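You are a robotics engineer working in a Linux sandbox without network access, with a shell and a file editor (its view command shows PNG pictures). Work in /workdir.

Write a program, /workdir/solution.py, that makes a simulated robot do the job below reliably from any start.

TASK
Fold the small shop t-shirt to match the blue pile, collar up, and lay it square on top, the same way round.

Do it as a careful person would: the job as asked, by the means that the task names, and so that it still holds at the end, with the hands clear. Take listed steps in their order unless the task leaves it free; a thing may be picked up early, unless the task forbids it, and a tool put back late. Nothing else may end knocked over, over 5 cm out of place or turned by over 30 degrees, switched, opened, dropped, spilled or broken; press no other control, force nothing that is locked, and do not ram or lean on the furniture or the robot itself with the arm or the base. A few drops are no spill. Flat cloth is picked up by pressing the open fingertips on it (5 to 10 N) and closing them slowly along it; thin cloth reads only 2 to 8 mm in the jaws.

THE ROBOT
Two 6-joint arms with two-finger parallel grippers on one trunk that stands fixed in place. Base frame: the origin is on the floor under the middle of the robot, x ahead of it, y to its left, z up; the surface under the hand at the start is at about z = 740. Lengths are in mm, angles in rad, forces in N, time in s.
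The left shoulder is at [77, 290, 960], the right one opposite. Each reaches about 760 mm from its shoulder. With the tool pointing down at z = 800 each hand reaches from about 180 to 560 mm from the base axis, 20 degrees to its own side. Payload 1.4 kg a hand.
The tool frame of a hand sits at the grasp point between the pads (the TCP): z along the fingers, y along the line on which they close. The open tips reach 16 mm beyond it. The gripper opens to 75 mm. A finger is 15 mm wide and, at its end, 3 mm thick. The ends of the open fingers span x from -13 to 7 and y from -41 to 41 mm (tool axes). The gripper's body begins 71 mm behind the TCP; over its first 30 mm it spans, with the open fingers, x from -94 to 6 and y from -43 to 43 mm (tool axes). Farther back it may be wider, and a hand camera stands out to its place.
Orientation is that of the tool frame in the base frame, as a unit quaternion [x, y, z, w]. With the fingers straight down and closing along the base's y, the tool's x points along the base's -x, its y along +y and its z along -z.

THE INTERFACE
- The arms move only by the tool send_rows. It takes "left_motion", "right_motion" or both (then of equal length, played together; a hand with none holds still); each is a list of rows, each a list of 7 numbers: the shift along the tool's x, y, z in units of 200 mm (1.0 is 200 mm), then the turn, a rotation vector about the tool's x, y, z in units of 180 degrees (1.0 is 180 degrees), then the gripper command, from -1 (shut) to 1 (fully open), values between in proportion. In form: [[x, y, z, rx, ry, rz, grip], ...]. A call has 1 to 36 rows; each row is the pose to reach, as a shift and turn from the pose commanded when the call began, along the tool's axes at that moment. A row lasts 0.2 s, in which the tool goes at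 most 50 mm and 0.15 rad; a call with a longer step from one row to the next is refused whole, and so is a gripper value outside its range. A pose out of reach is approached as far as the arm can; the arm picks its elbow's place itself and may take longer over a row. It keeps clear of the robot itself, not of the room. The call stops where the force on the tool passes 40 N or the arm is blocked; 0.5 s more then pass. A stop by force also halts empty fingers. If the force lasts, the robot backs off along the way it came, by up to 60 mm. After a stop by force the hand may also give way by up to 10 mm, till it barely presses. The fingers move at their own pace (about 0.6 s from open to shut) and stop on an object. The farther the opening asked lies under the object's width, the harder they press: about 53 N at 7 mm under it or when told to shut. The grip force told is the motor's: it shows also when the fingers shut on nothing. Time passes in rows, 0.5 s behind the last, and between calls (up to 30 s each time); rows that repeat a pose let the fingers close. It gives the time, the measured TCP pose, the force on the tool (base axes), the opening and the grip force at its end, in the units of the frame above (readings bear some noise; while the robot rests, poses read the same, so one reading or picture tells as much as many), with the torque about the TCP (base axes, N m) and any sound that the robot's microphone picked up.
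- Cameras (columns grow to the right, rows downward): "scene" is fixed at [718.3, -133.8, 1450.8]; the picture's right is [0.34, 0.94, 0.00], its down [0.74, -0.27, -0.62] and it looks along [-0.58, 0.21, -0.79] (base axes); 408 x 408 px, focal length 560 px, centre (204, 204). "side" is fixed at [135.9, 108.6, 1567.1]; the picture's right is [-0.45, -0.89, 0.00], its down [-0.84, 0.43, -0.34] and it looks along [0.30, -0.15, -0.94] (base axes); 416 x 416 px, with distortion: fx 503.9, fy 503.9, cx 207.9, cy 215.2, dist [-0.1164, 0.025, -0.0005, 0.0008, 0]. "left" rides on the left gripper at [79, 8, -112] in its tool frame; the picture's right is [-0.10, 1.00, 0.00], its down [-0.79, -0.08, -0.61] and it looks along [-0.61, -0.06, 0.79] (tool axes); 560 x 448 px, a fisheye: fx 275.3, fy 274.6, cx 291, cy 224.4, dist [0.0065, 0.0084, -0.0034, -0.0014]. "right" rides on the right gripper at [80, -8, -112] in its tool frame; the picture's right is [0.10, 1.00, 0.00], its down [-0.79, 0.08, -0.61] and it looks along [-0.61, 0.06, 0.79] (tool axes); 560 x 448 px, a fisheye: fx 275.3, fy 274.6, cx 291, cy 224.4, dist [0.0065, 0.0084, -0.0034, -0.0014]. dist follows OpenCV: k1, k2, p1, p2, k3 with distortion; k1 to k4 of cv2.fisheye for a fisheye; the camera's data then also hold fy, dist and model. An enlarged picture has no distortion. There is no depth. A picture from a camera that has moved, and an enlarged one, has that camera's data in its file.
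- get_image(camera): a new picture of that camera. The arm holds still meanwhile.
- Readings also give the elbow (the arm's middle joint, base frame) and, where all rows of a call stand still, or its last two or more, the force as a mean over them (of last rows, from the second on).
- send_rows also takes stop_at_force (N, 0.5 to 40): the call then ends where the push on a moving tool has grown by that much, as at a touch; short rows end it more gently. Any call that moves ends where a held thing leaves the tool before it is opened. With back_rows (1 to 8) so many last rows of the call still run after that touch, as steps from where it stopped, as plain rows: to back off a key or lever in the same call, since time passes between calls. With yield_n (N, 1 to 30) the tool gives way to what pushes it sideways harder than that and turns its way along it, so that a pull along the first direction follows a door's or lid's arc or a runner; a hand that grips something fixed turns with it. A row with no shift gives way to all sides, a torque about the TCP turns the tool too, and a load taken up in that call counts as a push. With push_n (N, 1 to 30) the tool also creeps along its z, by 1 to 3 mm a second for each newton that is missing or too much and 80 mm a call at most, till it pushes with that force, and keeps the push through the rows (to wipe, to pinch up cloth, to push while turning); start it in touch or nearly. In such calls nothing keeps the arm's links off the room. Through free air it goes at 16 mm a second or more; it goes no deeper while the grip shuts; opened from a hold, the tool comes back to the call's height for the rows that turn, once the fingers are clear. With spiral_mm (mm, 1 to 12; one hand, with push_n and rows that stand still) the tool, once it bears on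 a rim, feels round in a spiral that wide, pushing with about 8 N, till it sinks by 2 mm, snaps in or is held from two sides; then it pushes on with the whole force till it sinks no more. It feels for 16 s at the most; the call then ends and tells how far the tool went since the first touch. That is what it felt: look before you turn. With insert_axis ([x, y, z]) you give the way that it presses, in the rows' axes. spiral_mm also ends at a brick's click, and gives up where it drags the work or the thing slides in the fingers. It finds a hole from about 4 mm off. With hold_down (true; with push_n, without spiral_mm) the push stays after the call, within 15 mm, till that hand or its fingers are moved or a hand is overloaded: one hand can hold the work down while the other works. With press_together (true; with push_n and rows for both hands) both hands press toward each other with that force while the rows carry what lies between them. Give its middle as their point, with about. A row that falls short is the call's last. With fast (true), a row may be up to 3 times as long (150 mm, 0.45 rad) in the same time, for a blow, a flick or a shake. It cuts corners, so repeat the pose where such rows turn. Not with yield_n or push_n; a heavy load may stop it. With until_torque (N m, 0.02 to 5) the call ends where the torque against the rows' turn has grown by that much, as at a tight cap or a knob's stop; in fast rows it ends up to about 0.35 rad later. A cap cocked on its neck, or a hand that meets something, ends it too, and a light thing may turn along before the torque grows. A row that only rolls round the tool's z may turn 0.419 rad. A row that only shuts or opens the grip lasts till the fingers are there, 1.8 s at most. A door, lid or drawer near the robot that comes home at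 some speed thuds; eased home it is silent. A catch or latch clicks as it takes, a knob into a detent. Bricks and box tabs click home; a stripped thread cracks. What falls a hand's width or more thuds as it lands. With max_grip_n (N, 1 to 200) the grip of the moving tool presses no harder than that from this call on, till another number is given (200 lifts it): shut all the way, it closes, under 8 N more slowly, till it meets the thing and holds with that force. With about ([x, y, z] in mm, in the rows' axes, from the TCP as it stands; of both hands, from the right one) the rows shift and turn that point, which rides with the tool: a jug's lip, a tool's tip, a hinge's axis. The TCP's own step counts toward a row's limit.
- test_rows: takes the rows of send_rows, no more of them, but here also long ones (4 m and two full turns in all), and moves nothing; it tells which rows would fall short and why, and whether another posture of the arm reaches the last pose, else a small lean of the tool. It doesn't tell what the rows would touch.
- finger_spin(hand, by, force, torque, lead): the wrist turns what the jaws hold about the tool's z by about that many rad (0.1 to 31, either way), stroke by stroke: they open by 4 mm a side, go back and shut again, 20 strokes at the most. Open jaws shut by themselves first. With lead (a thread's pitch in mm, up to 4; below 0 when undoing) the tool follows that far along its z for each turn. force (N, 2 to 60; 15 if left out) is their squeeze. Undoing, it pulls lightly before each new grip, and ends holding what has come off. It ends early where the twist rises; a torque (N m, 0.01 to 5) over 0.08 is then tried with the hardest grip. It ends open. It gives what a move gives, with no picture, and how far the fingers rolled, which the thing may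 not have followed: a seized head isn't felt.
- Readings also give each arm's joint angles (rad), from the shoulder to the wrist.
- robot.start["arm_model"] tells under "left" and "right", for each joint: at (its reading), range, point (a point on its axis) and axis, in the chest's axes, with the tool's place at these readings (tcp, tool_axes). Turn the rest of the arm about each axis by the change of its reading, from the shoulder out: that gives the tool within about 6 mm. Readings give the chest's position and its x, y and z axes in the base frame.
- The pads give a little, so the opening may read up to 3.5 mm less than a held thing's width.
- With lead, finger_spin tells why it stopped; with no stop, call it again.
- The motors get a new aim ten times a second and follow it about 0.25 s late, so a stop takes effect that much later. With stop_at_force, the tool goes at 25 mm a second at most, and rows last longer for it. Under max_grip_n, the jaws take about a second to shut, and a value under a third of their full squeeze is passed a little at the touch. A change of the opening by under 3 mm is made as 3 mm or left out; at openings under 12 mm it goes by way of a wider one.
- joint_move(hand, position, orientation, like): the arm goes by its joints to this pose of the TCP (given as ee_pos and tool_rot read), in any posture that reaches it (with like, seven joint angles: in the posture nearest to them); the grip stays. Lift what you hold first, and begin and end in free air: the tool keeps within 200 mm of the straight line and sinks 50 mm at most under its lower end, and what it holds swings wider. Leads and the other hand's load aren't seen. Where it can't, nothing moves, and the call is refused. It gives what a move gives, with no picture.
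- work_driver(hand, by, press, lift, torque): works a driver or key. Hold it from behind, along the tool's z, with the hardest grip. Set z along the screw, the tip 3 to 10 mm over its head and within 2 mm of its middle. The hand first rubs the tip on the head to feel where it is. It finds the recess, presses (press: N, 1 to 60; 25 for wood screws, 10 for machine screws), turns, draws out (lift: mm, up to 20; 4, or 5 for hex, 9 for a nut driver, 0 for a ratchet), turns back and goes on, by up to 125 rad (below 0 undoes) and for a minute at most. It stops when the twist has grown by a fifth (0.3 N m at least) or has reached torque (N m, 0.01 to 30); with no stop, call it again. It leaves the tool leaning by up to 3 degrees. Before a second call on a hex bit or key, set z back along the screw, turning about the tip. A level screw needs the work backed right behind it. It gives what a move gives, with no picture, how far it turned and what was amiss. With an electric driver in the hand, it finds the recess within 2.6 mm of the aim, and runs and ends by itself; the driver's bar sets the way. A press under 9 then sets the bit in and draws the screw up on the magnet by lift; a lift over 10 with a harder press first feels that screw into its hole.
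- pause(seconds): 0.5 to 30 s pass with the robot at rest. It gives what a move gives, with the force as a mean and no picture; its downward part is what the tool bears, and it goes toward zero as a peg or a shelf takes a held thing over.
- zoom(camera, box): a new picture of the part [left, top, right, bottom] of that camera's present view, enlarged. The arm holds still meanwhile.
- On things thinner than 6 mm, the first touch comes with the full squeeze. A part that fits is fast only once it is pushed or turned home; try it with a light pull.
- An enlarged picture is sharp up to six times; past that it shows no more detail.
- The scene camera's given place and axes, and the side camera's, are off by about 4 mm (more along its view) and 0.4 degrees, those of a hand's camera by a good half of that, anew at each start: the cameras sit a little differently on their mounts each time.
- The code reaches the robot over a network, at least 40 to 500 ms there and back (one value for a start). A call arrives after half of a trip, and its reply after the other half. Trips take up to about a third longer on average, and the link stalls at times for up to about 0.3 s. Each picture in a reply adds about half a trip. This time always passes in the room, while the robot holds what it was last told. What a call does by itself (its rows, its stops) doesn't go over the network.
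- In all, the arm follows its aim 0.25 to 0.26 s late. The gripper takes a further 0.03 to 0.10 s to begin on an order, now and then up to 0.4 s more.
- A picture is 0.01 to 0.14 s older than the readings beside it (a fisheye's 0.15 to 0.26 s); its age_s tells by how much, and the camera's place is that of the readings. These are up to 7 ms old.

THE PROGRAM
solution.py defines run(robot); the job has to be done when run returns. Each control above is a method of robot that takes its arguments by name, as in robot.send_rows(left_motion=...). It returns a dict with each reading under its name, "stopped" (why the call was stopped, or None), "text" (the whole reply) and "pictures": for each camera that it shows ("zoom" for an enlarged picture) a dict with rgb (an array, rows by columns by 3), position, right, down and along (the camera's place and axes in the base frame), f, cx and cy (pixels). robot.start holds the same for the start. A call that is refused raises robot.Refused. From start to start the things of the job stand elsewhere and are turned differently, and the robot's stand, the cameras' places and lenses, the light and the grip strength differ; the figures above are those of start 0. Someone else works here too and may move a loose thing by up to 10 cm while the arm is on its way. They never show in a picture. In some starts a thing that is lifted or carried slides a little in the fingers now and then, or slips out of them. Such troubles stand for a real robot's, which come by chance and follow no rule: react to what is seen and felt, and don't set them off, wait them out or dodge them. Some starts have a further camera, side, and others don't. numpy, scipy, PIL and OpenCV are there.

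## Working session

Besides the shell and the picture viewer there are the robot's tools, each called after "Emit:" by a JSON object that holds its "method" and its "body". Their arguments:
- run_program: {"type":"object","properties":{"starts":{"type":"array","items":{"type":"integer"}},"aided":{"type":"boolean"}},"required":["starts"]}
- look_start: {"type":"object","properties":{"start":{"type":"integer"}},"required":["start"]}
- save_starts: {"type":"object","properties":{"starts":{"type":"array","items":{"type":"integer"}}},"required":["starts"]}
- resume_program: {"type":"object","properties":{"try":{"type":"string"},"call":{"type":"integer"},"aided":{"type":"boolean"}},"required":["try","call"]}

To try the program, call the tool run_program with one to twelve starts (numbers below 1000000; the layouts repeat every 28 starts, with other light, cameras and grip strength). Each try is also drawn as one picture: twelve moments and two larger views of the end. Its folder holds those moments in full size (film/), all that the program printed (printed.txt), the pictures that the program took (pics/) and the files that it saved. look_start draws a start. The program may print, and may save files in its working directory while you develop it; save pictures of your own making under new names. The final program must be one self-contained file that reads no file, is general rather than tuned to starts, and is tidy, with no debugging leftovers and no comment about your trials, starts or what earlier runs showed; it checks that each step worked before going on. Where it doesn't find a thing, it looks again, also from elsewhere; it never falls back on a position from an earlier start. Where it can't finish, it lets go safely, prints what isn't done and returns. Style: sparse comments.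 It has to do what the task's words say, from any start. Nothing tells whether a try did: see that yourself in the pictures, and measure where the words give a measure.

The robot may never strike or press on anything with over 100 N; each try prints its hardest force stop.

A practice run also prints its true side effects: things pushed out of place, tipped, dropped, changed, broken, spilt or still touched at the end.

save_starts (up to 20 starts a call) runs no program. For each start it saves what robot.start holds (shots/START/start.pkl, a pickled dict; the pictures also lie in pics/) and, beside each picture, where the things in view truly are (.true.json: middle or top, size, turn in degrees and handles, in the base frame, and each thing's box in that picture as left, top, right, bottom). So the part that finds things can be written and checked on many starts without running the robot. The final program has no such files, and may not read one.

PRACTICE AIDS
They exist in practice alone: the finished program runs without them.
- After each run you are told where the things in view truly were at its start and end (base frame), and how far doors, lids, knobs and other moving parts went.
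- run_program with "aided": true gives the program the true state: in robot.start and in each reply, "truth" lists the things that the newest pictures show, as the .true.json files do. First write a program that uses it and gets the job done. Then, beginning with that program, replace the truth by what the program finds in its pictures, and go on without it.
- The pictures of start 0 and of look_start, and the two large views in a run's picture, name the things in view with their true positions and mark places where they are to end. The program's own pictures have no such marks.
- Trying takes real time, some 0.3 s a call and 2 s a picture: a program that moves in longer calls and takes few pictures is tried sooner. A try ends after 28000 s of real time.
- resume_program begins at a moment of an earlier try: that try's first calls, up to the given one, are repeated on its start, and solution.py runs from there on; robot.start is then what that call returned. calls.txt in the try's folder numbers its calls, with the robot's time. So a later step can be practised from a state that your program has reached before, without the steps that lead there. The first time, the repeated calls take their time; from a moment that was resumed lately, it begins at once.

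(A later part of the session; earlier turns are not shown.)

View /workdir/v/t.png

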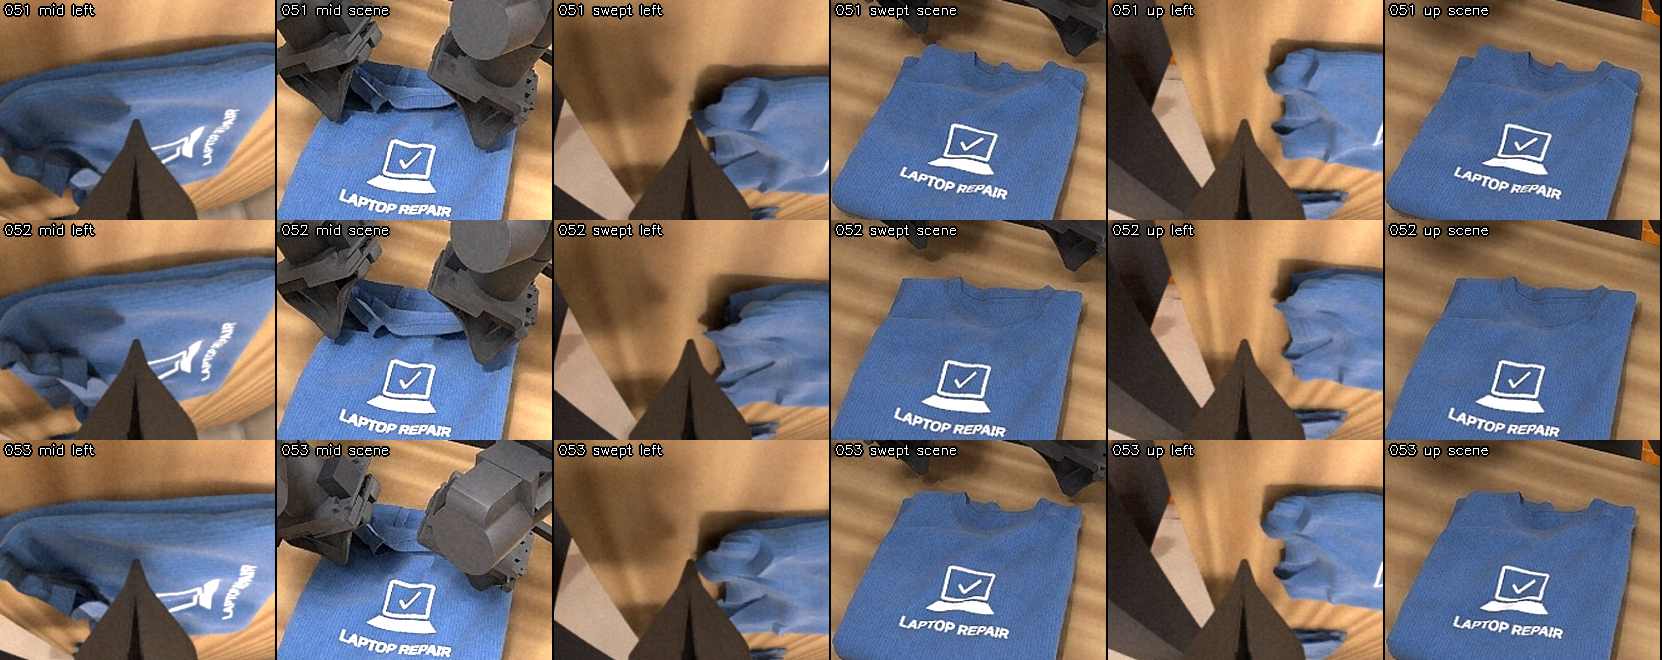

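```bash
cd /workdir && ls && wc -l src/*.py && cat src/a_base.py src/b_view.py
```

```text
base.txt
beam.py
build.py
cal1.pkl
cal1.py
cal2.py
cam.py
dry.py
dryall.sh
e1.py
e2.py
e3.py
kin.py
layouts.pkl
lib0.py
mid.py
mont.py
o1.py
ov.py
pics
runs
shots
snaps.py
solution.py
src
src_old
src_v1
src_v2
src_v3
src_v4
st.py
start0
stiff.py
sum.sh
survey.py
t1.py
t2.py
tab.py
tcal.py
tile.py
tl.py
tp.py
tp2.py
tpl.py
v
  179 src/a_base.py
  266 src/b_view.py
  175 src/c_hands.py
  403 src/d_job.py
   96 src/dbg.py
   17 src/e10.py
   12 src/e11.py
   16 src/e12.py
   23 src/e13.py
   26 src/e14.py
   29 src/e15.py
   26 src/e16.py
   32 src/e17.py
   23 src/e18.py
   15 src/e19.py
   40 src/e4.py
   15 src/e5.py
   14 src/e6.py
   27 src/e7.py
   34 src/e8.py
   39 src/e9.py
    7 src/f1.py
   20 src/g1.py
   14 src/g2.py
   83 src/x_common.py
 1631 total
"""Fold a t-shirt that lies face down and lay it square on the pile of folded ones."""
from functools import partial

import cv2
import numpy as np
from scipy.spatial.transform import Rotation

HANDS = ("left", "right")
SIDE = {"left": 1, "right": -1}
TABLE = 740.0
CLOTH = TABLE + 2
UP = np.array([0.0, 0.0, 1.0])
TIP = np.array([-2.0, 0.0, 16.0])
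JOINTS = [0, 1, 3, 4, 5, 6]
STRAIGHTEST_ELBOW = 0.7


class Failed(Exception):
    """The job cannot go on."""


class Missed(Failed):
    """A step went amiss and may be tried again."""


def turn(vector):
    return cv2.Rodrigues(np.asarray(vector, float))[0]


def turn_between(a, b):
    return Rotation.from_matrix(b @ a.T).as_rotvec()


def skew(v):
    return np.array([[0, -v[2], v[1]], [v[2], 0, -v[0]], [-v[1], v[0], 0]])


def unit(v):
    return np.asarray(v, float) / (np.linalg.norm(v) + 1e-12)


def heading(v):
    return np.degrees(np.arctan2(v[1], v[0]))


def wrap(angle, period=360):
    return (angle + period / 2) % period - period / 2


def spin(angle):
    c, s = np.cos(np.radians(angle)), np.sin(np.radians(angle))
    return np.array([[c, -s], [s, c]])


def toward(angle):
    return np.append(spin(angle)[:, 0], 0)


def at_height(p, z):
    return np.array([p[0], p[1], z], float)


def attitude(yaw, tilt=0.0, roll=0.0, lean=0.0):
    """Fingers down, tilted toward the heading yaw and leaning to its left; unrolled, they close across it."""
    R = Rotation.from_euler("ZYZ", [yaw, -tilt, roll], degrees=True).as_matrix() @ np.diag([-1.0, 1, -1])
    return R @ turn([-np.radians(lean), 0, 0])


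def sideways(hand, yaw, inward, lean=0.0):
    """Fingers closing along the heading yaw and leaning that way, tilted toward the other hand's side."""
    return attitude(yaw - 90 * SIDE[hand], inward, lean=lean * SIDE[hand])


def blend(a, b, t):
    return turn(turn_between(a, b) * t) @ a


class Frame:
    """A place on the table: u runs toward the collar, v to the left of it."""

    def __init__(self, origin, angle):
        self.origin, self.angle = np.array(origin[:2], float), float(angle)

    def __call__(self, u, v, z=CLOTH):
        return at_height(self.origin + spin(self.angle) @ [u, v], z)

    def place(self, points):
        return self.origin + points @ spin(self.angle).T

    def local(self, points):
        return (np.asarray(points)[..., :2] - self.origin) @ spin(self.angle)


class Arm:
    """Kinematics, and a linear model of how the true hand differs from the one that is read."""

    # joint offsets, tool mount, sag of the pitch joints, base mount
    PRIOR = np.array([0.008, 0.012, 0.025, 0.05, 0.035, 0.05] + [0.03] * 3 + [3] * 3 + [0.02] * 3 + [0.005] * 3 + [5] * 3)

    def __init__(self, name, start):
        model = start["arm_model"][name]
        chest, axes = np.array(start["chest position"]), np.array(start["chest axes"]).T
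        self.at = np.array(model["at"])[JOINTS]
        self.low, self.high = np.array(model["range"])[JOINTS].T + [[0.06], [-0.06]]
        self.low[2] = STRAIGHTEST_ELBOW
        self.points = chest + np.array(model["point"])[JOINTS] @ axes.T
        self.axes = np.array([unit(axes @ model["axis"][j]) for j in JOINTS])
        self.tcp = chest + axes @ model["tcp"]
        self.tool = Rotation.from_matrix(axes @ np.array(model["tool_axes"]).T).as_matrix()
        self.base = self.points[0][:2]
        self.error = np.zeros(len(self.PRIOR))

    def forward(self, q):
        """The TCP and its attitude as read, their Jacobian, and a point on each joint's axis."""
        R, t, points, axes = np.eye(3), np.zeros(3), [], []
        for point, axis, angle in zip(self.points, self.axes, q - self.at):
            points.append(R @ point + t)
            axes.append(R @ axis)
            step = turn(axis * angle)
            t, R = t + R @ (point - step @ point), R @ step
        P, points, axes = R @ self.tcp + t, np.array(points), np.array(axes)
        return P, R @ self.tool, np.vstack([axes.T, np.cross(axes, P - points).T]), points

    def basis(self, P, R, J, points):
        """The turn and shift at the TCP that each error term causes."""
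        outward = unit(at_height(points[3] - points[0], 0))
        masses = [(points[2], 0.8), (points[3], 0.7), ((P + points[4]) / 2, 1.0)]
        load = [sum(m * (p - points[k + 1]) @ outward for p, m in masses[k:]) / 1000 for k in range(3)]
        tool, mount = np.zeros((6, 6)), np.eye(6)
        tool[:3, :3] = tool[3:, 3:] = R
        mount[3:, :3] = -skew(P - points[0])
        return np.hstack([J, tool, J[:, 1:4] * load, mount])

    def tip(self, q):
        """The true place and attitude of the fingertips, and their Jacobian."""
        P, R, J, points = self.forward(q)
        twist = self.basis(P, R, J, points) @ self.error
        R = turn(twist[:3]) @ R
        return P + twist[3:] + R @ TIP, R, np.vstack([J[:3], J[3:] - skew(R @ TIP) @ J[:3]])

    def solve(self, tip, R, q=None):
        """Joint angles that bring the fingertips to tip, in the attitude R or the nearest to it."""
        if q is None:
            q = np.array([np.radians(self.bearing(tip)) * self.axes[0][2], 0.6, 1.7, 0.6, np.pi / 2, 0])
        weight = np.array([15.0] * 3 + [1] * 3)
        for _ in range(40):
            p, r, J = self.tip(q)
            miss, J = np.r_[turn_between(r, R), tip - p] * weight, J * weight[:, None]
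            for _ in range(3):
                step = np.linalg.solve(J.T @ J + 10 * np.eye(6), J.T @ miss)
                blocked = (q <= self.low) & (step < 0) | (q >= self.high) & (step > 0)
                if not blocked.any():
                    break
                J[:, blocked] = 0
            q = np.clip(q + step * 0.4 / max(0.4, np.abs(step).max()), self.low, self.high)
            if np.abs(step).max() < 2e-3:
                break
        return q

    def strain(self, tip, R):
        """How far a pose lies out of reach, in degrees plus millimetres."""
        p, r, _ = self.tip(self.solve(tip, R))
        return np.linalg.norm(p - tip) + np.degrees(np.linalg.norm(turn_between(r, R)))

    def stance(self, tip, yaw):
        """The most upright attitude that reaches the tip; close to the trunk it tilts back, to keep the camera off it."""
        beyond = tip + 15 * toward(self.bearing(tip)) + 15 * UP
        tilts = range(-15 if tip[0] < 330 else 0, 42, 3)
        return attitude(yaw, next((t for t in tilts if self.strain(beyond, attitude(yaw, t)) < 1.5), 42))

    def easy(self, tip, yaw, lean=0.0):
        """The tip, and an attitude that is tilted out when it is far and back when it is near."""
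        return tip, attitude(yaw, np.clip((self.distance(tip) - 360) / 10, -18, 18), lean=lean)

    def bearing(self, p):
        return heading(p[:2] - self.base)

    def distance(self, p):
        return np.linalg.norm(p[:2] - self.base)


class View:
    """A picture, its camera's pose, and which of its pixels show cloth or table."""

    def __init__(self, picture, arm=None, q=None, extra=np.zeros(6)):
        self.picture, self.arm = picture, arm
        self.given = np.array(picture["position"], float), np.c_[picture["right"], picture["down"], picture["along"]]
        self.pivot, self.basis = self.given[0], None
        if arm:
            self.pivot, self.basis = arm.forward(q)[0], arm.basis(*arm.forward(q))
        self.extra = extra
        self.update()
        rgb = cv2.GaussianBlur(picture["rgb"].astype(np.float32), (0, 0), 0.8)
        self.blueness = (rgb[..., 2] - rgb[..., 0]) / (rgb.sum(2) + 15)
        self.blue = cv2.morphologyEx(np.uint8(self.blueness > 0.11), cv2.MORPH_OPEN, np.ones((3, 3), np.uint8))
        self.wood = np.uint8(self.blueness < -0.12)
        self.border = self.edges()
        red = rgb[..., 0] / (np.median(rgb[..., 0][self.blue > 0]) + 1 if self.blue.any() else 255)
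        self.pale = np.uint8((red > 2) & (self.wood == 0))

    def update(self):
        twist = self.extra + (self.basis @ self.arm.error if self.arm else 0)
        R = turn(twist[:3])
        self.position, self.axes = self.pivot + twist[3:] + R @ (self.given[0] - self.pivot), R @ self.given[1]

    def project(self, points):
        c = self.picture
        x, y, z = np.moveaxis((np.asarray(points, float) - self.position) @ self.axes, -1, 0)
        k = c.get("dist")
        if c.get("model") == "fisheye":
            r = np.hypot(x, y) + 1e-9
            t = np.arctan2(r, z)
            gain = t * np.polyval([*k[3::-1], 1], t * t) / r
            a, b, seen = x * gain, y * gain, t < 1.05
        else:
            a, b = x / np.maximum(z, 1e-3), y / np.maximum(z, 1e-3)
            r2 = a * a + b * b
            seen = (z > 0) & (r2 < 1.2)
            if k is not None:
                gain = np.polyval([k[4], k[1], k[0], 1], r2)
                a, b = (a * gain + 2 * k[2] * a * b + k[3] * (r2 + 2 * a * a),
                        b * gain + 2 * k[3] * a * b + k[2] * (r2 + 2 * b * b))
        return np.where(seen, c["cx"] + c["f"] * a, -99), np.where(seen, c["cy"] + c.get("fy", c["f"]) * b, -99)

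    def rays(self, pixels):
        c = self.picture
        p = (pixels - [c["cx"], c["cy"]]) / [c["f"], c.get("fy", c["f"])]
        k = c.get("dist")
        if c.get("model") == "fisheye":
            t = r = np.linalg.norm(p, axis=1) + 1e-9
            for _ in range(5):
                t = r / np.polyval([*k[3::-1], 1], t * t)
            return np.c_[p * (np.sin(t) / r)[:, None], np.cos(t)]
        if k is not None and len(p):
            p = cv2.undistortPoints(p[:, None], np.eye(3), np.array(k, float))[:, 0]
        d = np.c_[p, np.ones(len(p))]
        return d / np.linalg.norm(d, axis=1)[:, None]

    def on_plane(self, rays, z):
        d = rays @ self.axes.T
        return self.position + d * ((z - self.position[2]) / np.minimum(d[:, 2], -0.05))[:, None]

    def sample(self, image, points):
        u, v = self.project(points)
        return cv2.remap(image, np.float32(u - 0.5), np.float32(v - 0.5), cv2.INTER_LINEAR)

    def edges(self):
        """Rays to the border between cloth and table, and to points just outside it."""
        s, kernel = self.blueness, np.ones((7, 7), np.uint8)
        near = (cv2.dilate(self.blue, kernel) & cv2.dilate(self.wood, kernel)).astype(bool)
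        slope = np.dstack(np.gradient(cv2.GaussianBlur(s, (0, 0), 1.5))[::-1])
        pixels, outward = [], []
        for dx, dy in ((1, 0), (0, 1)):
            a, b = s[:-1, :-1], s[dy:s.shape[0] - 1 + dy, dx:s.shape[1] - 1 + dx]
            y, x = np.nonzero((a * b < 0) & near[:-1, :-1])
            pixels.append(np.c_[x, y] + 0.5 + np.outer(a[y, x] / (a[y, x] - b[y, x]), [dx, dy]))
            outward.append(-slope[y, x])
        pixels, outward = np.vstack(pixels)[::2], np.vstack(outward)[::2]
        outward /= np.linalg.norm(outward, axis=1)[:, None] + 1e-9
        return self.rays(pixels), self.rays(pixels + outward[:, ::-1] * [1, -1])

    def ground_edges(self, z):
        """Border points on the plane z, their outward normals, the slope of the sight along these, and a pixel's size."""
        rays, along = self.border
        points = self.on_plane(rays, z)
        tangent = (self.on_plane(along, z) - points)[:, :2]
        normals = tangent[:, ::-1] * [1, -1] / (np.linalg.norm(tangent, axis=1)[:, None] + 1e-9)
        sight = points - self.position
        slope = -(sight[:, :2] * normals).sum(1) / sight[:, 2]
        return points, normals, slope, np.linalg.norm(sight, axis=1) / self.picture["f"] * np.hypot(1, slope)


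class Map:
    """The plane z from above, as the votes of several views: above 0 cloth, below 0 table."""

    LOW, HIGH = np.array([60.0, -900.0]), np.array([960.0, 900.0])

    def __init__(self, views, z, cell, ignore=None):
        self.cell = cell
        x, y = np.meshgrid(*[np.arange(a, b, cell) for a, b in zip(self.LOW, self.HIGH)], indexing="ij")
        self.points = np.dstack([x, y, np.full(x.shape, z)])
        self.votes, total = np.zeros(x.shape), np.zeros(x.shape)
        for view in views:
            sight = self.points - view.position
            weight = sight[..., 2] ** 2 / (sight ** 2).sum(2) ** 2 * view.picture["f"] ** 2
            vote = view.sample(np.float32(view.blue) - view.wood, self.points)
            self.votes += weight * vote
            total += weight * np.abs(vote)
        self.votes /= total + 1e-3
        if ignore is not None:
            self.votes[self.inside(ignore)] = 0

    def inside(self, polygon):
        return filled((polygon - self.LOW) / self.cell, self.votes.shape) > 0

    def agreement(self, polygon, spot, radius):
        """How well the votes along the polygon's border, near the spot, bear it out, from -1 to 1."""
        inside = self.inside(polygon)
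        band = cv2.morphologyEx(np.uint8(inside), cv2.MORPH_GRADIENT, np.ones((int(35 / self.cell) * 2 + 1,) * 2, np.uint8))
        votes = (self.votes * (2 * inside - 1))[(band > 0) & (np.linalg.norm(self.points[..., :2] - spot[:2], axis=2) < radius)]
        return votes.sum() / (np.abs(votes).sum() + 20)

    def search(self, polygon, angles):
        """The frame in which the polygon matches the cloth best, and how well, from -1 to 1."""
        middle = (polygon.min(0) + polygon.max(0)) / 2
        half = int((np.linalg.norm(polygon - middle, axis=1).max() + 40) / self.cell)
        best = None, -1
        for angle in angles:
            shape = filled((polygon - middle) @ spin(angle).T / self.cell + half, (2 * half + 1,) * 2)
            kernel = np.float32(2 * shape) - cv2.dilate(shape, np.ones((int(40 / self.cell) * 2 + 1,) * 2, np.uint8))
            score = cv2.filter2D(self.votes, -1, kernel / np.abs(kernel).sum(), borderType=cv2.BORDER_CONSTANT)
            i = np.unravel_index(score.argmax(), score.shape)
            if score[i] > best[1]:
                best = Frame(Frame(self.points[i], angle)(*-middle), angle), score[i]
        return best


class Edges:
    """The border of cloth in several views, taken as a roll of this radius that lies at height z."""

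    def __init__(self, views, z=CLOTH, radius=0.0, least_slope=-2.5, spot=np.zeros(2), within=np.inf):
        points, normals, slope, blur = (np.concatenate(part) for part in zip(*(v.ground_edges(z + radius) for v in views)))
        keep = (slope > least_slope) & (slope < 2.5) & (blur < 8) & (np.linalg.norm(points[:, :2] - spot[:2], axis=1) < within)
        self.points = (points[:, :2] - normals * (radius * (np.hypot(1, slope) - 1))[:, None])[keep]
        self.normals, self.blur = normals[keep], np.hypot(blur, radius * slope)[keep]

    def fit(self, shape, frame, spread, size=(), size_spread=(), gates=(14, 10, 7, 5, 3, 3)):
        """Refine the frame and the size parameters of the polygon shape(*size)."""
        def polygon(x):
            return Frame(x[:2], x[2]).place(shape(*x[3:]))
        start, prior = np.r_[frame.origin, frame.angle, size], np.r_[spread, spread, spread / 2, size_spread]
        x = start
        for gate in gates:
            k, t, distance, facing = nearest_sides(self.points, self.normals, polygon(x))
            scale = np.hypot(gate, self.blur)
            weight = (distance < 4 * scale) / (1 + (distance / scale) ** 2) / (5 * scale) ** 2
            misses = np.array([((self.points - p[k] - t[:, None] * (np.roll(p, -1, 0) - p)[k]) * facing).sum(1)
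                               for p in map(polygon, np.vstack([x, x + 0.1 * np.eye(len(x))]))])
            J = (misses[1:] - misses[0]) / 0.1
            x = x - np.linalg.solve(J * weight @ J.T + np.diag(prior ** -2.0), J * weight @ misses[0] + (x - start) / prior ** 2)
        return Frame(x[:2], x[2]), x[3:]

    def reach(self, frame, span, near, far):
        """How far along u the border that faces that way lies, between near and far, for v within span."""
        u, v = frame.local(self.points).T
        keep = (self.normals @ spin(frame.angle)[:, 0] > 0.5) & (u > near) & (u < far) & (v > min(span)) & (v < max(span))
        if keep.sum() < 5:
            return None
        order = np.argsort(u[keep])
        weight = np.cumsum(self.blur[keep][order] ** -2.0)
        return u[keep][order][np.searchsorted(weight, weight[-1] / 2)]


class Shirt:
    """The outline of the flat shirt, from the hem's corner round to the middle of the neck."""

    TYPICAL = np.array([(0, 182), (294, 183), (279, 219), (383, 283), (452, 168), (490, 70), (503, 56), (490, 35), (485, 0)], float)

    def __init__(self, frame):
        self.frame, self.half = frame, self.TYPICAL.copy()

    def outline(self):
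        return joined(self.half, self.half)


def print_place(views, frame, z):
    """Where the print lies on a folded shirt, in its frame; None if there is none to be seen."""
    grid = np.dstack(np.meshgrid(np.arange(-92, 93, 4.0), np.arange(-92, 93, 4.0)))
    points = np.dstack([frame.place(grid), np.full(grid.shape[:2], z)])
    pale, blue = (sum(v.sample(np.float32(getattr(v, kind)), points) for v in views) for kind in ("pale", "blue"))
    marked = pale > 0.4 * np.maximum(pale + blue, 1)
    return grid[marked].mean(0) if marked.sum() > 15 else None


def joined(left, right):
    return np.vstack([left, right[-2::-1] * [1, -1]])


def rectangle(length, width):
    return np.array([(-1, 1), (1, 1), (1, -1), (-1, -1)]) * [length / 2, width / 2]


def filled(polygon, shape):
    return cv2.fillPoly(np.zeros(shape, np.uint8), [np.int32(polygon[:, ::-1].round())], 1)


def nearest_sides(points, normals, polygon):
    """For each point the nearest side that faces its way: index, fraction along, distance, normal."""
    sides = np.roll(polygon, -1, 0) - polygon
    facing = sides[:, ::-1] * [-1, 1] / np.linalg.norm(sides, axis=1)[:, None]
    offset = points[:, None] - polygon
    t = np.clip((offset * sides).sum(2) / (sides ** 2).sum(1), 0, 1)
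    distance = np.linalg.norm(offset - t[..., None] * sides, axis=2) + 1e3 * (normals @ facing.T < 0.6)
    k = distance.argmin(1)
    rows = np.arange(len(k))
    return k, t[rows, k], distance[rows, k], facing[k]


def calibrate(shirt, views, arms):
    """Fit the shirt's place and shape and the errors of arms and cameras to the outlines seen."""
    n, m = len(shirt.half), len(Arm.PRIOR)
    first_view = 5 + 2 * n + 2 * m
    free = np.full((n, 2), 4.0)
    free[0, 0] = free[-1, 1] = 0.01
    prior = np.r_[500, 500, 1, 0.05, 0.05, free.ravel(), Arm.PRIOR, Arm.PRIOR,
                  np.concatenate([[0.005] * 3 + [1.5] * 3 if v.arm else [0.005] * 3 + [3] * 3 for v in views])]
    x, guess = np.zeros(len(prior)), shirt.frame
    vertex = np.r_[np.arange(n), np.arange(n - 2, -1, -1)]
    mirror = np.c_[np.ones(2 * n - 1), np.where(np.arange(2 * n - 1) < n, 1, -1)]
    slots = {arm: slice(5 + 2 * n + i * m, 5 + 2 * n + (i + 1) * m) for i, arm in enumerate(arms.values())}
    for gate in (40, 30, 20, 12, 8, 5, 3, 2, 2, 2, None):
        shirt.frame = Frame(guess.origin + x[:2], guess.angle + np.degrees(x[2]))
        shirt.half = Shirt.TYPICAL * (1 + x[3:5]) + x[5:5 + 2 * n].reshape(n, 2)
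        for arm, slot in slots.items():
            arm.error = x[slot].copy()
        for i, view in enumerate(views):
            view.extra = x[first_view + 6 * i:first_view + 6 * i + 6].copy()
            view.update()
        if gate is None:
            return shirt
        H, g = np.diag(prior ** -2.0), -x / prior ** 2
        polygon, R = shirt.outline(), spin(shirt.frame.angle)
        for i, view in enumerate(views):
            points, normals, _, blur = view.ground_edges(CLOTH)
            local = shirt.frame.local(points)
            k, t, distance, facing = nearest_sides(local, normals @ R, polygon)
            miss = ((local - polygon[k]) * facing).sum(1)
            J = np.zeros((len(k), len(x)))
            normal = facing @ R.T
            J[:, :2], J[:, 2] = -normal, local[:, 1] * facing[:, 0] - local[:, 0] * facing[:, 1]
            for end, share in ((k, 1 - t), ((k + 1) % len(polygon), t)):
                pull = -facing * mirror[end] * share[:, None]
                J[:, 3:5] += pull * Shirt.TYPICAL[vertex[end]]
                for axis in (0, 1):
                    J[np.arange(len(k)), 5 + 2 * vertex[end] + axis] += pull[:, axis]
            sight = points - view.position
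            push = np.c_[normal, -(sight[:, :2] * normal).sum(1) / sight[:, 2]]
            twist = np.c_[np.cross(points - view.pivot, push), push]
            J[:, first_view + 6 * i:first_view + 6 * i + 6] = twist
            if view.arm:
                J[:, slots[view.arm]] = twist @ view.basis
            scale = np.hypot(gate, blur)
            weight = (distance < 4 * scale) / (1 + (distance / scale) ** 2) / (5 * scale) ** 2
            H, g = H + J.T @ (J * weight[:, None]), g - J.T @ (weight * miss)
        x = x + np.linalg.solve(H, g)
```

```bash
cd /workdir && cat src/c_hands.py
```

```text
class Hands:
    """Moves both hands; a waypoint is the true place of the fingertips, their attitude and the opening."""

    def __init__(self, robot):
        self.robot, self.state = robot, robot.start
        self.arms = {h: Arm(h, robot.start) for h in HANDS}
        self.command = {h: self.joints(h) for h in HANDS}
        self.goal = dict(self.command)
        self.opening = {h: self.width(h) for h in HANDS}

    def joints(self, hand):
        return np.array(self.state[hand + "_joint angles"])[JOINTS]

    def tip(self, hand):
        return self.arms[hand].tip(self.joints(hand))[:2]

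    def aim(self, hand):
        return self.arms[hand].tip(self.goal[hand])[:2]

    def width(self, hand):
        return self.state[hand + "_width"]

    def push(self, hand):
        return self.state[hand + "_contact_force"][2]

    def give(self, hand):
        """How far the command lies under the fingertips."""
        return self.tip(hand)[0][2] - self.arms[hand].tip(self.command[hand])[0][2]

    def view(self, camera, extra=np.zeros(6)):
        picture = self.robot.get_image(camera=camera)["pictures"][camera]
        return View(picture, self.arms[camera], self.joints(camera)) if camera in HANDS else View(picture, extra=extra)

    def row(self, hand, start, end):
        """The shift and turn, in the tool's axes, between two sets of joint angles."""
        (P, R), (p, r) = (self.arms[hand].forward(q[:6])[:2] for q in (start, end))
        return R.T @ (p - P), R.T @ turn_between(R, r)

    def spaced(self, rows):
        """The rows as vectors, with more put in where a step would be too long."""
        out = {h: [np.append(self.command[h], self.opening[h])] for h in rows}
        for ends in zip(*rows.values()):
            steps = [self.row(h, out[h][-1], q) for h, (q, _) in zip(rows, ends)]
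            excess = max(max(np.linalg.norm(shift) / 44, np.linalg.norm(swing) / 0.13) for shift, swing in steps)
            for hand, end in zip(rows, ends):
                out[hand].extend(np.linspace(out[hand][-1], np.append(*end), int(excess) + 2)[1:])
        return {h: r[1:] for h, r in out.items()}

    def send(self, rows):
        """Play rows of (joint angles, opening) for one hand or both."""
        rows = self.spaced(rows)
        for first in range(0, len(next(iter(rows.values()))), 36):
            motions = {}
            for hand, steps in rows.items():
                part = steps[first:first + 36]
                moves = [(*self.row(hand, self.command[hand], step), step[6]) for step in part]
                motions[hand + "_motion"] = [np.r_[shift / 200, swing / np.pi, np.clip(w / 37.5 - 1, -1, 1)].tolist()
                                             for shift, swing, w in moves]
            self.state = self.robot.send_rows(**motions)
            cut = self.state["stopped"] or "out of reach" in self.state["text"] and "a pose was out of reach"
            for hand, steps in rows.items():
                last = steps[first:first + 36][-1]
                self.command[hand], self.opening[hand] = last[:6], last[6]
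                if cut:
                    self.command[hand] = self.goal[hand] = self.joints(hand)
            if cut:
                raise Missed(cut)

    def reset(self, hand):
        """In free air, make the robot's command again the one that is kept here."""
        P, R = self.arms[hand].forward(self.command[hand])[:2]
        self.state = self.robot.joint_move(hand=hand, position=P.tolist(), orientation=Rotation.from_matrix(R).as_quat().tolist(),
                                           like=np.insert(self.command[hand], 2, 0).tolist())

    def follow(self, paths, speed=200, rest=0):
        """Each hand passes its waypoints on straight lines, in step with the other."""
        rows = {h: [(self.command[h], self.opening[h])] for h in paths}
        for points in zip(*paths.values()):
            legs = {h: self.leg(self.arms[h], rows[h][-1], *point) for h, point in zip(paths, points)}
            count = int(max(max(length / (0.2 * speed), swing / 0.1) for _, length, swing in legs.values())) + 1
            for hand, (at, _, _) in legs.items():
                rows[hand] += [at(t) for t in np.arange(1, count + 1) / count]
        self.goal.update({h: r[-1][0] for h, r in rows.items()})
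        self.send({h: r[1:] + r[-1:] * rest for h, r in rows.items()})

    @staticmethod
    def leg(arm, start, tip, R, opening=None):
        (q0, w0), q1 = start, arm.solve(np.array(tip, float), R)
        a, b, w1 = arm.tip(q0)[0], arm.tip(q1)[0], w0 if opening is None else opening

        def at(t):
            q = q0 + (q1 - q0) * t
            return arm.solve(a + (b - a) * t, arm.tip(q)[1], q), w0 + (w1 - w0) * t
        return at, np.linalg.norm(b - a), np.abs(q1 - q0)[3:].max()

    def go(self, goals, speed=200, rest=0):
        self.follow({h: [g] for h, g in goals.items()}, speed, rest)

    def creep(self, hand, tip, R):
        """A short move that allows for how far the joints now trail their command."""
        self.goal[hand] = self.arms[hand].solve(tip, R)
        step = self.goal[hand] - self.joints(hand)
        self.send({hand: [(self.command[hand] + step * t, self.opening[hand]) for t in (0.25, 0.5, 0.75, 1)]})

    def settle(self, hands):
        """Make up for the joints' friction."""
        off = [h for h in hands if np.linalg.norm(self.aim(h)[0] - self.tip(h)[0]) > 2.5]
        if off:
            self.send({h: [(self.command[h] + np.clip(self.goal[h] - self.joints(h), -0.03, 0.03), self.opening[h])] for h in off})

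    def shifted(self, hand, shift, swing=np.zeros(3)):
        """The present command, with the fingertips moved by shift and turned by swing."""
        arm = self.arms[hand]
        p, R, _ = arm.tip(self.command[hand])
        return arm.solve(p + shift, turn(swing) @ R, self.command[hand])

    def press(self, hands, force, first=14, deepest=22):
        """Sink in steps till each hand bears on what lies under it, by its force or by how far the arm has given way."""
        step = dict.fromkeys(hands, first)
        for _ in range(9):
            self.send({h: [(self.shifted(h, -UP * d * t), self.opening[h]) for t in (0.5, 1)] for h, d in step.items()})
            step = {h: np.clip(1.5 * (force - self.push(h)), 4, 9) for h in hands
                    if self.give(h) < (deepest if self.push(h) < force - 0.7 else 9)}
            if not step:
                return
        raise Missed("the fingers did not come to rest on the cloth")

    def close(self, hands, drift=np.zeros(3), least=0.4):
        """Shut the fingers slowly, and check that each hand then holds something."""
        shares = np.minimum(np.arange(1, 9) / 6, 1)
        try:
            self.send({h: [(self.shifted(h, drift * t), self.opening[h] * (1 - t)) for t in shares] for h in hands})
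        except Missed as stop:
            if "left the tool" not in str(stop):  # cloth that is still being gathered can read as lost
                raise
            self.send({h: [(self.shifted(h, -5 * UP), 0)] * 3 for h in hands})
        self.check_hold(hands, least)

    def check_hold(self, hands, least=0.4):
        if any(self.width(h) < least for h in hands):
            raise Missed("the fingers have no hold of the cloth")

    def slide(self, paths, force):
        """Lead hands that press on the cloth through their waypoints, keeping up their push, and lift them."""
        for points in zip(*[path + path[-1:] for path in paths.values()]):
            rows = {}
            for hand, (p, R) in zip(paths, points):
                miss = at_height(p - self.tip(hand)[0], 0)
                lift = np.clip(max(1.3 * (self.push(hand) - force), self.give(hand) - 26), -5, 5)
                step = unit(miss) * min(np.linalg.norm(miss), 60) + UP * lift
                swing = turn_between(self.arms[hand].tip(self.command[hand])[1], R)
                rows[hand] = [(self.shifted(hand, step * t, swing * t), self.opening[hand]) for t in (0.25, 0.5, 0.75, 1)]
            self.send(rows)
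        ends = {h: self.tip(h) for h in paths}
        self.follow({h: [(p - self.give(h) * UP, R), (at_height(p, 850), R)] for h, (p, R) in ends.items()})

    def skim(self, hand, direction, length):
        """Advance a fingertip that rests on the table, easing off where it digs in."""
        start = self.tip(hand)[0]
        for _ in range(10):
            left = length - (self.tip(hand)[0] - start) @ direction
            if left < 2.5:
                return
            lift = np.clip(min(self.push(hand) - 3, self.give(hand) - 2), -2, 7)
            step = direction * min(left, 7) * (self.push(hand) < 14) + UP * lift
            self.send({hand: [(self.shifted(hand, step * t), self.opening[hand]) for t in (0.5, 1)]})
            log("  skim", ((self.tip(hand)[0] - start) @ direction).round(), (self.tip(hand)[0] - start)[2].round(1), "give", self.give(hand).round(), np.round(self.state[hand + "_contact_force"]))
        raise Missed("the finger does not slide under the cloth")

    def rise(self, z):
        low = [h for h in HANDS if self.aim(h)[0][2] < z - 5]
        if low:
            self.go({h: (at_height(self.aim(h)[0], z), self.aim(h)[1]) for h in low})
```

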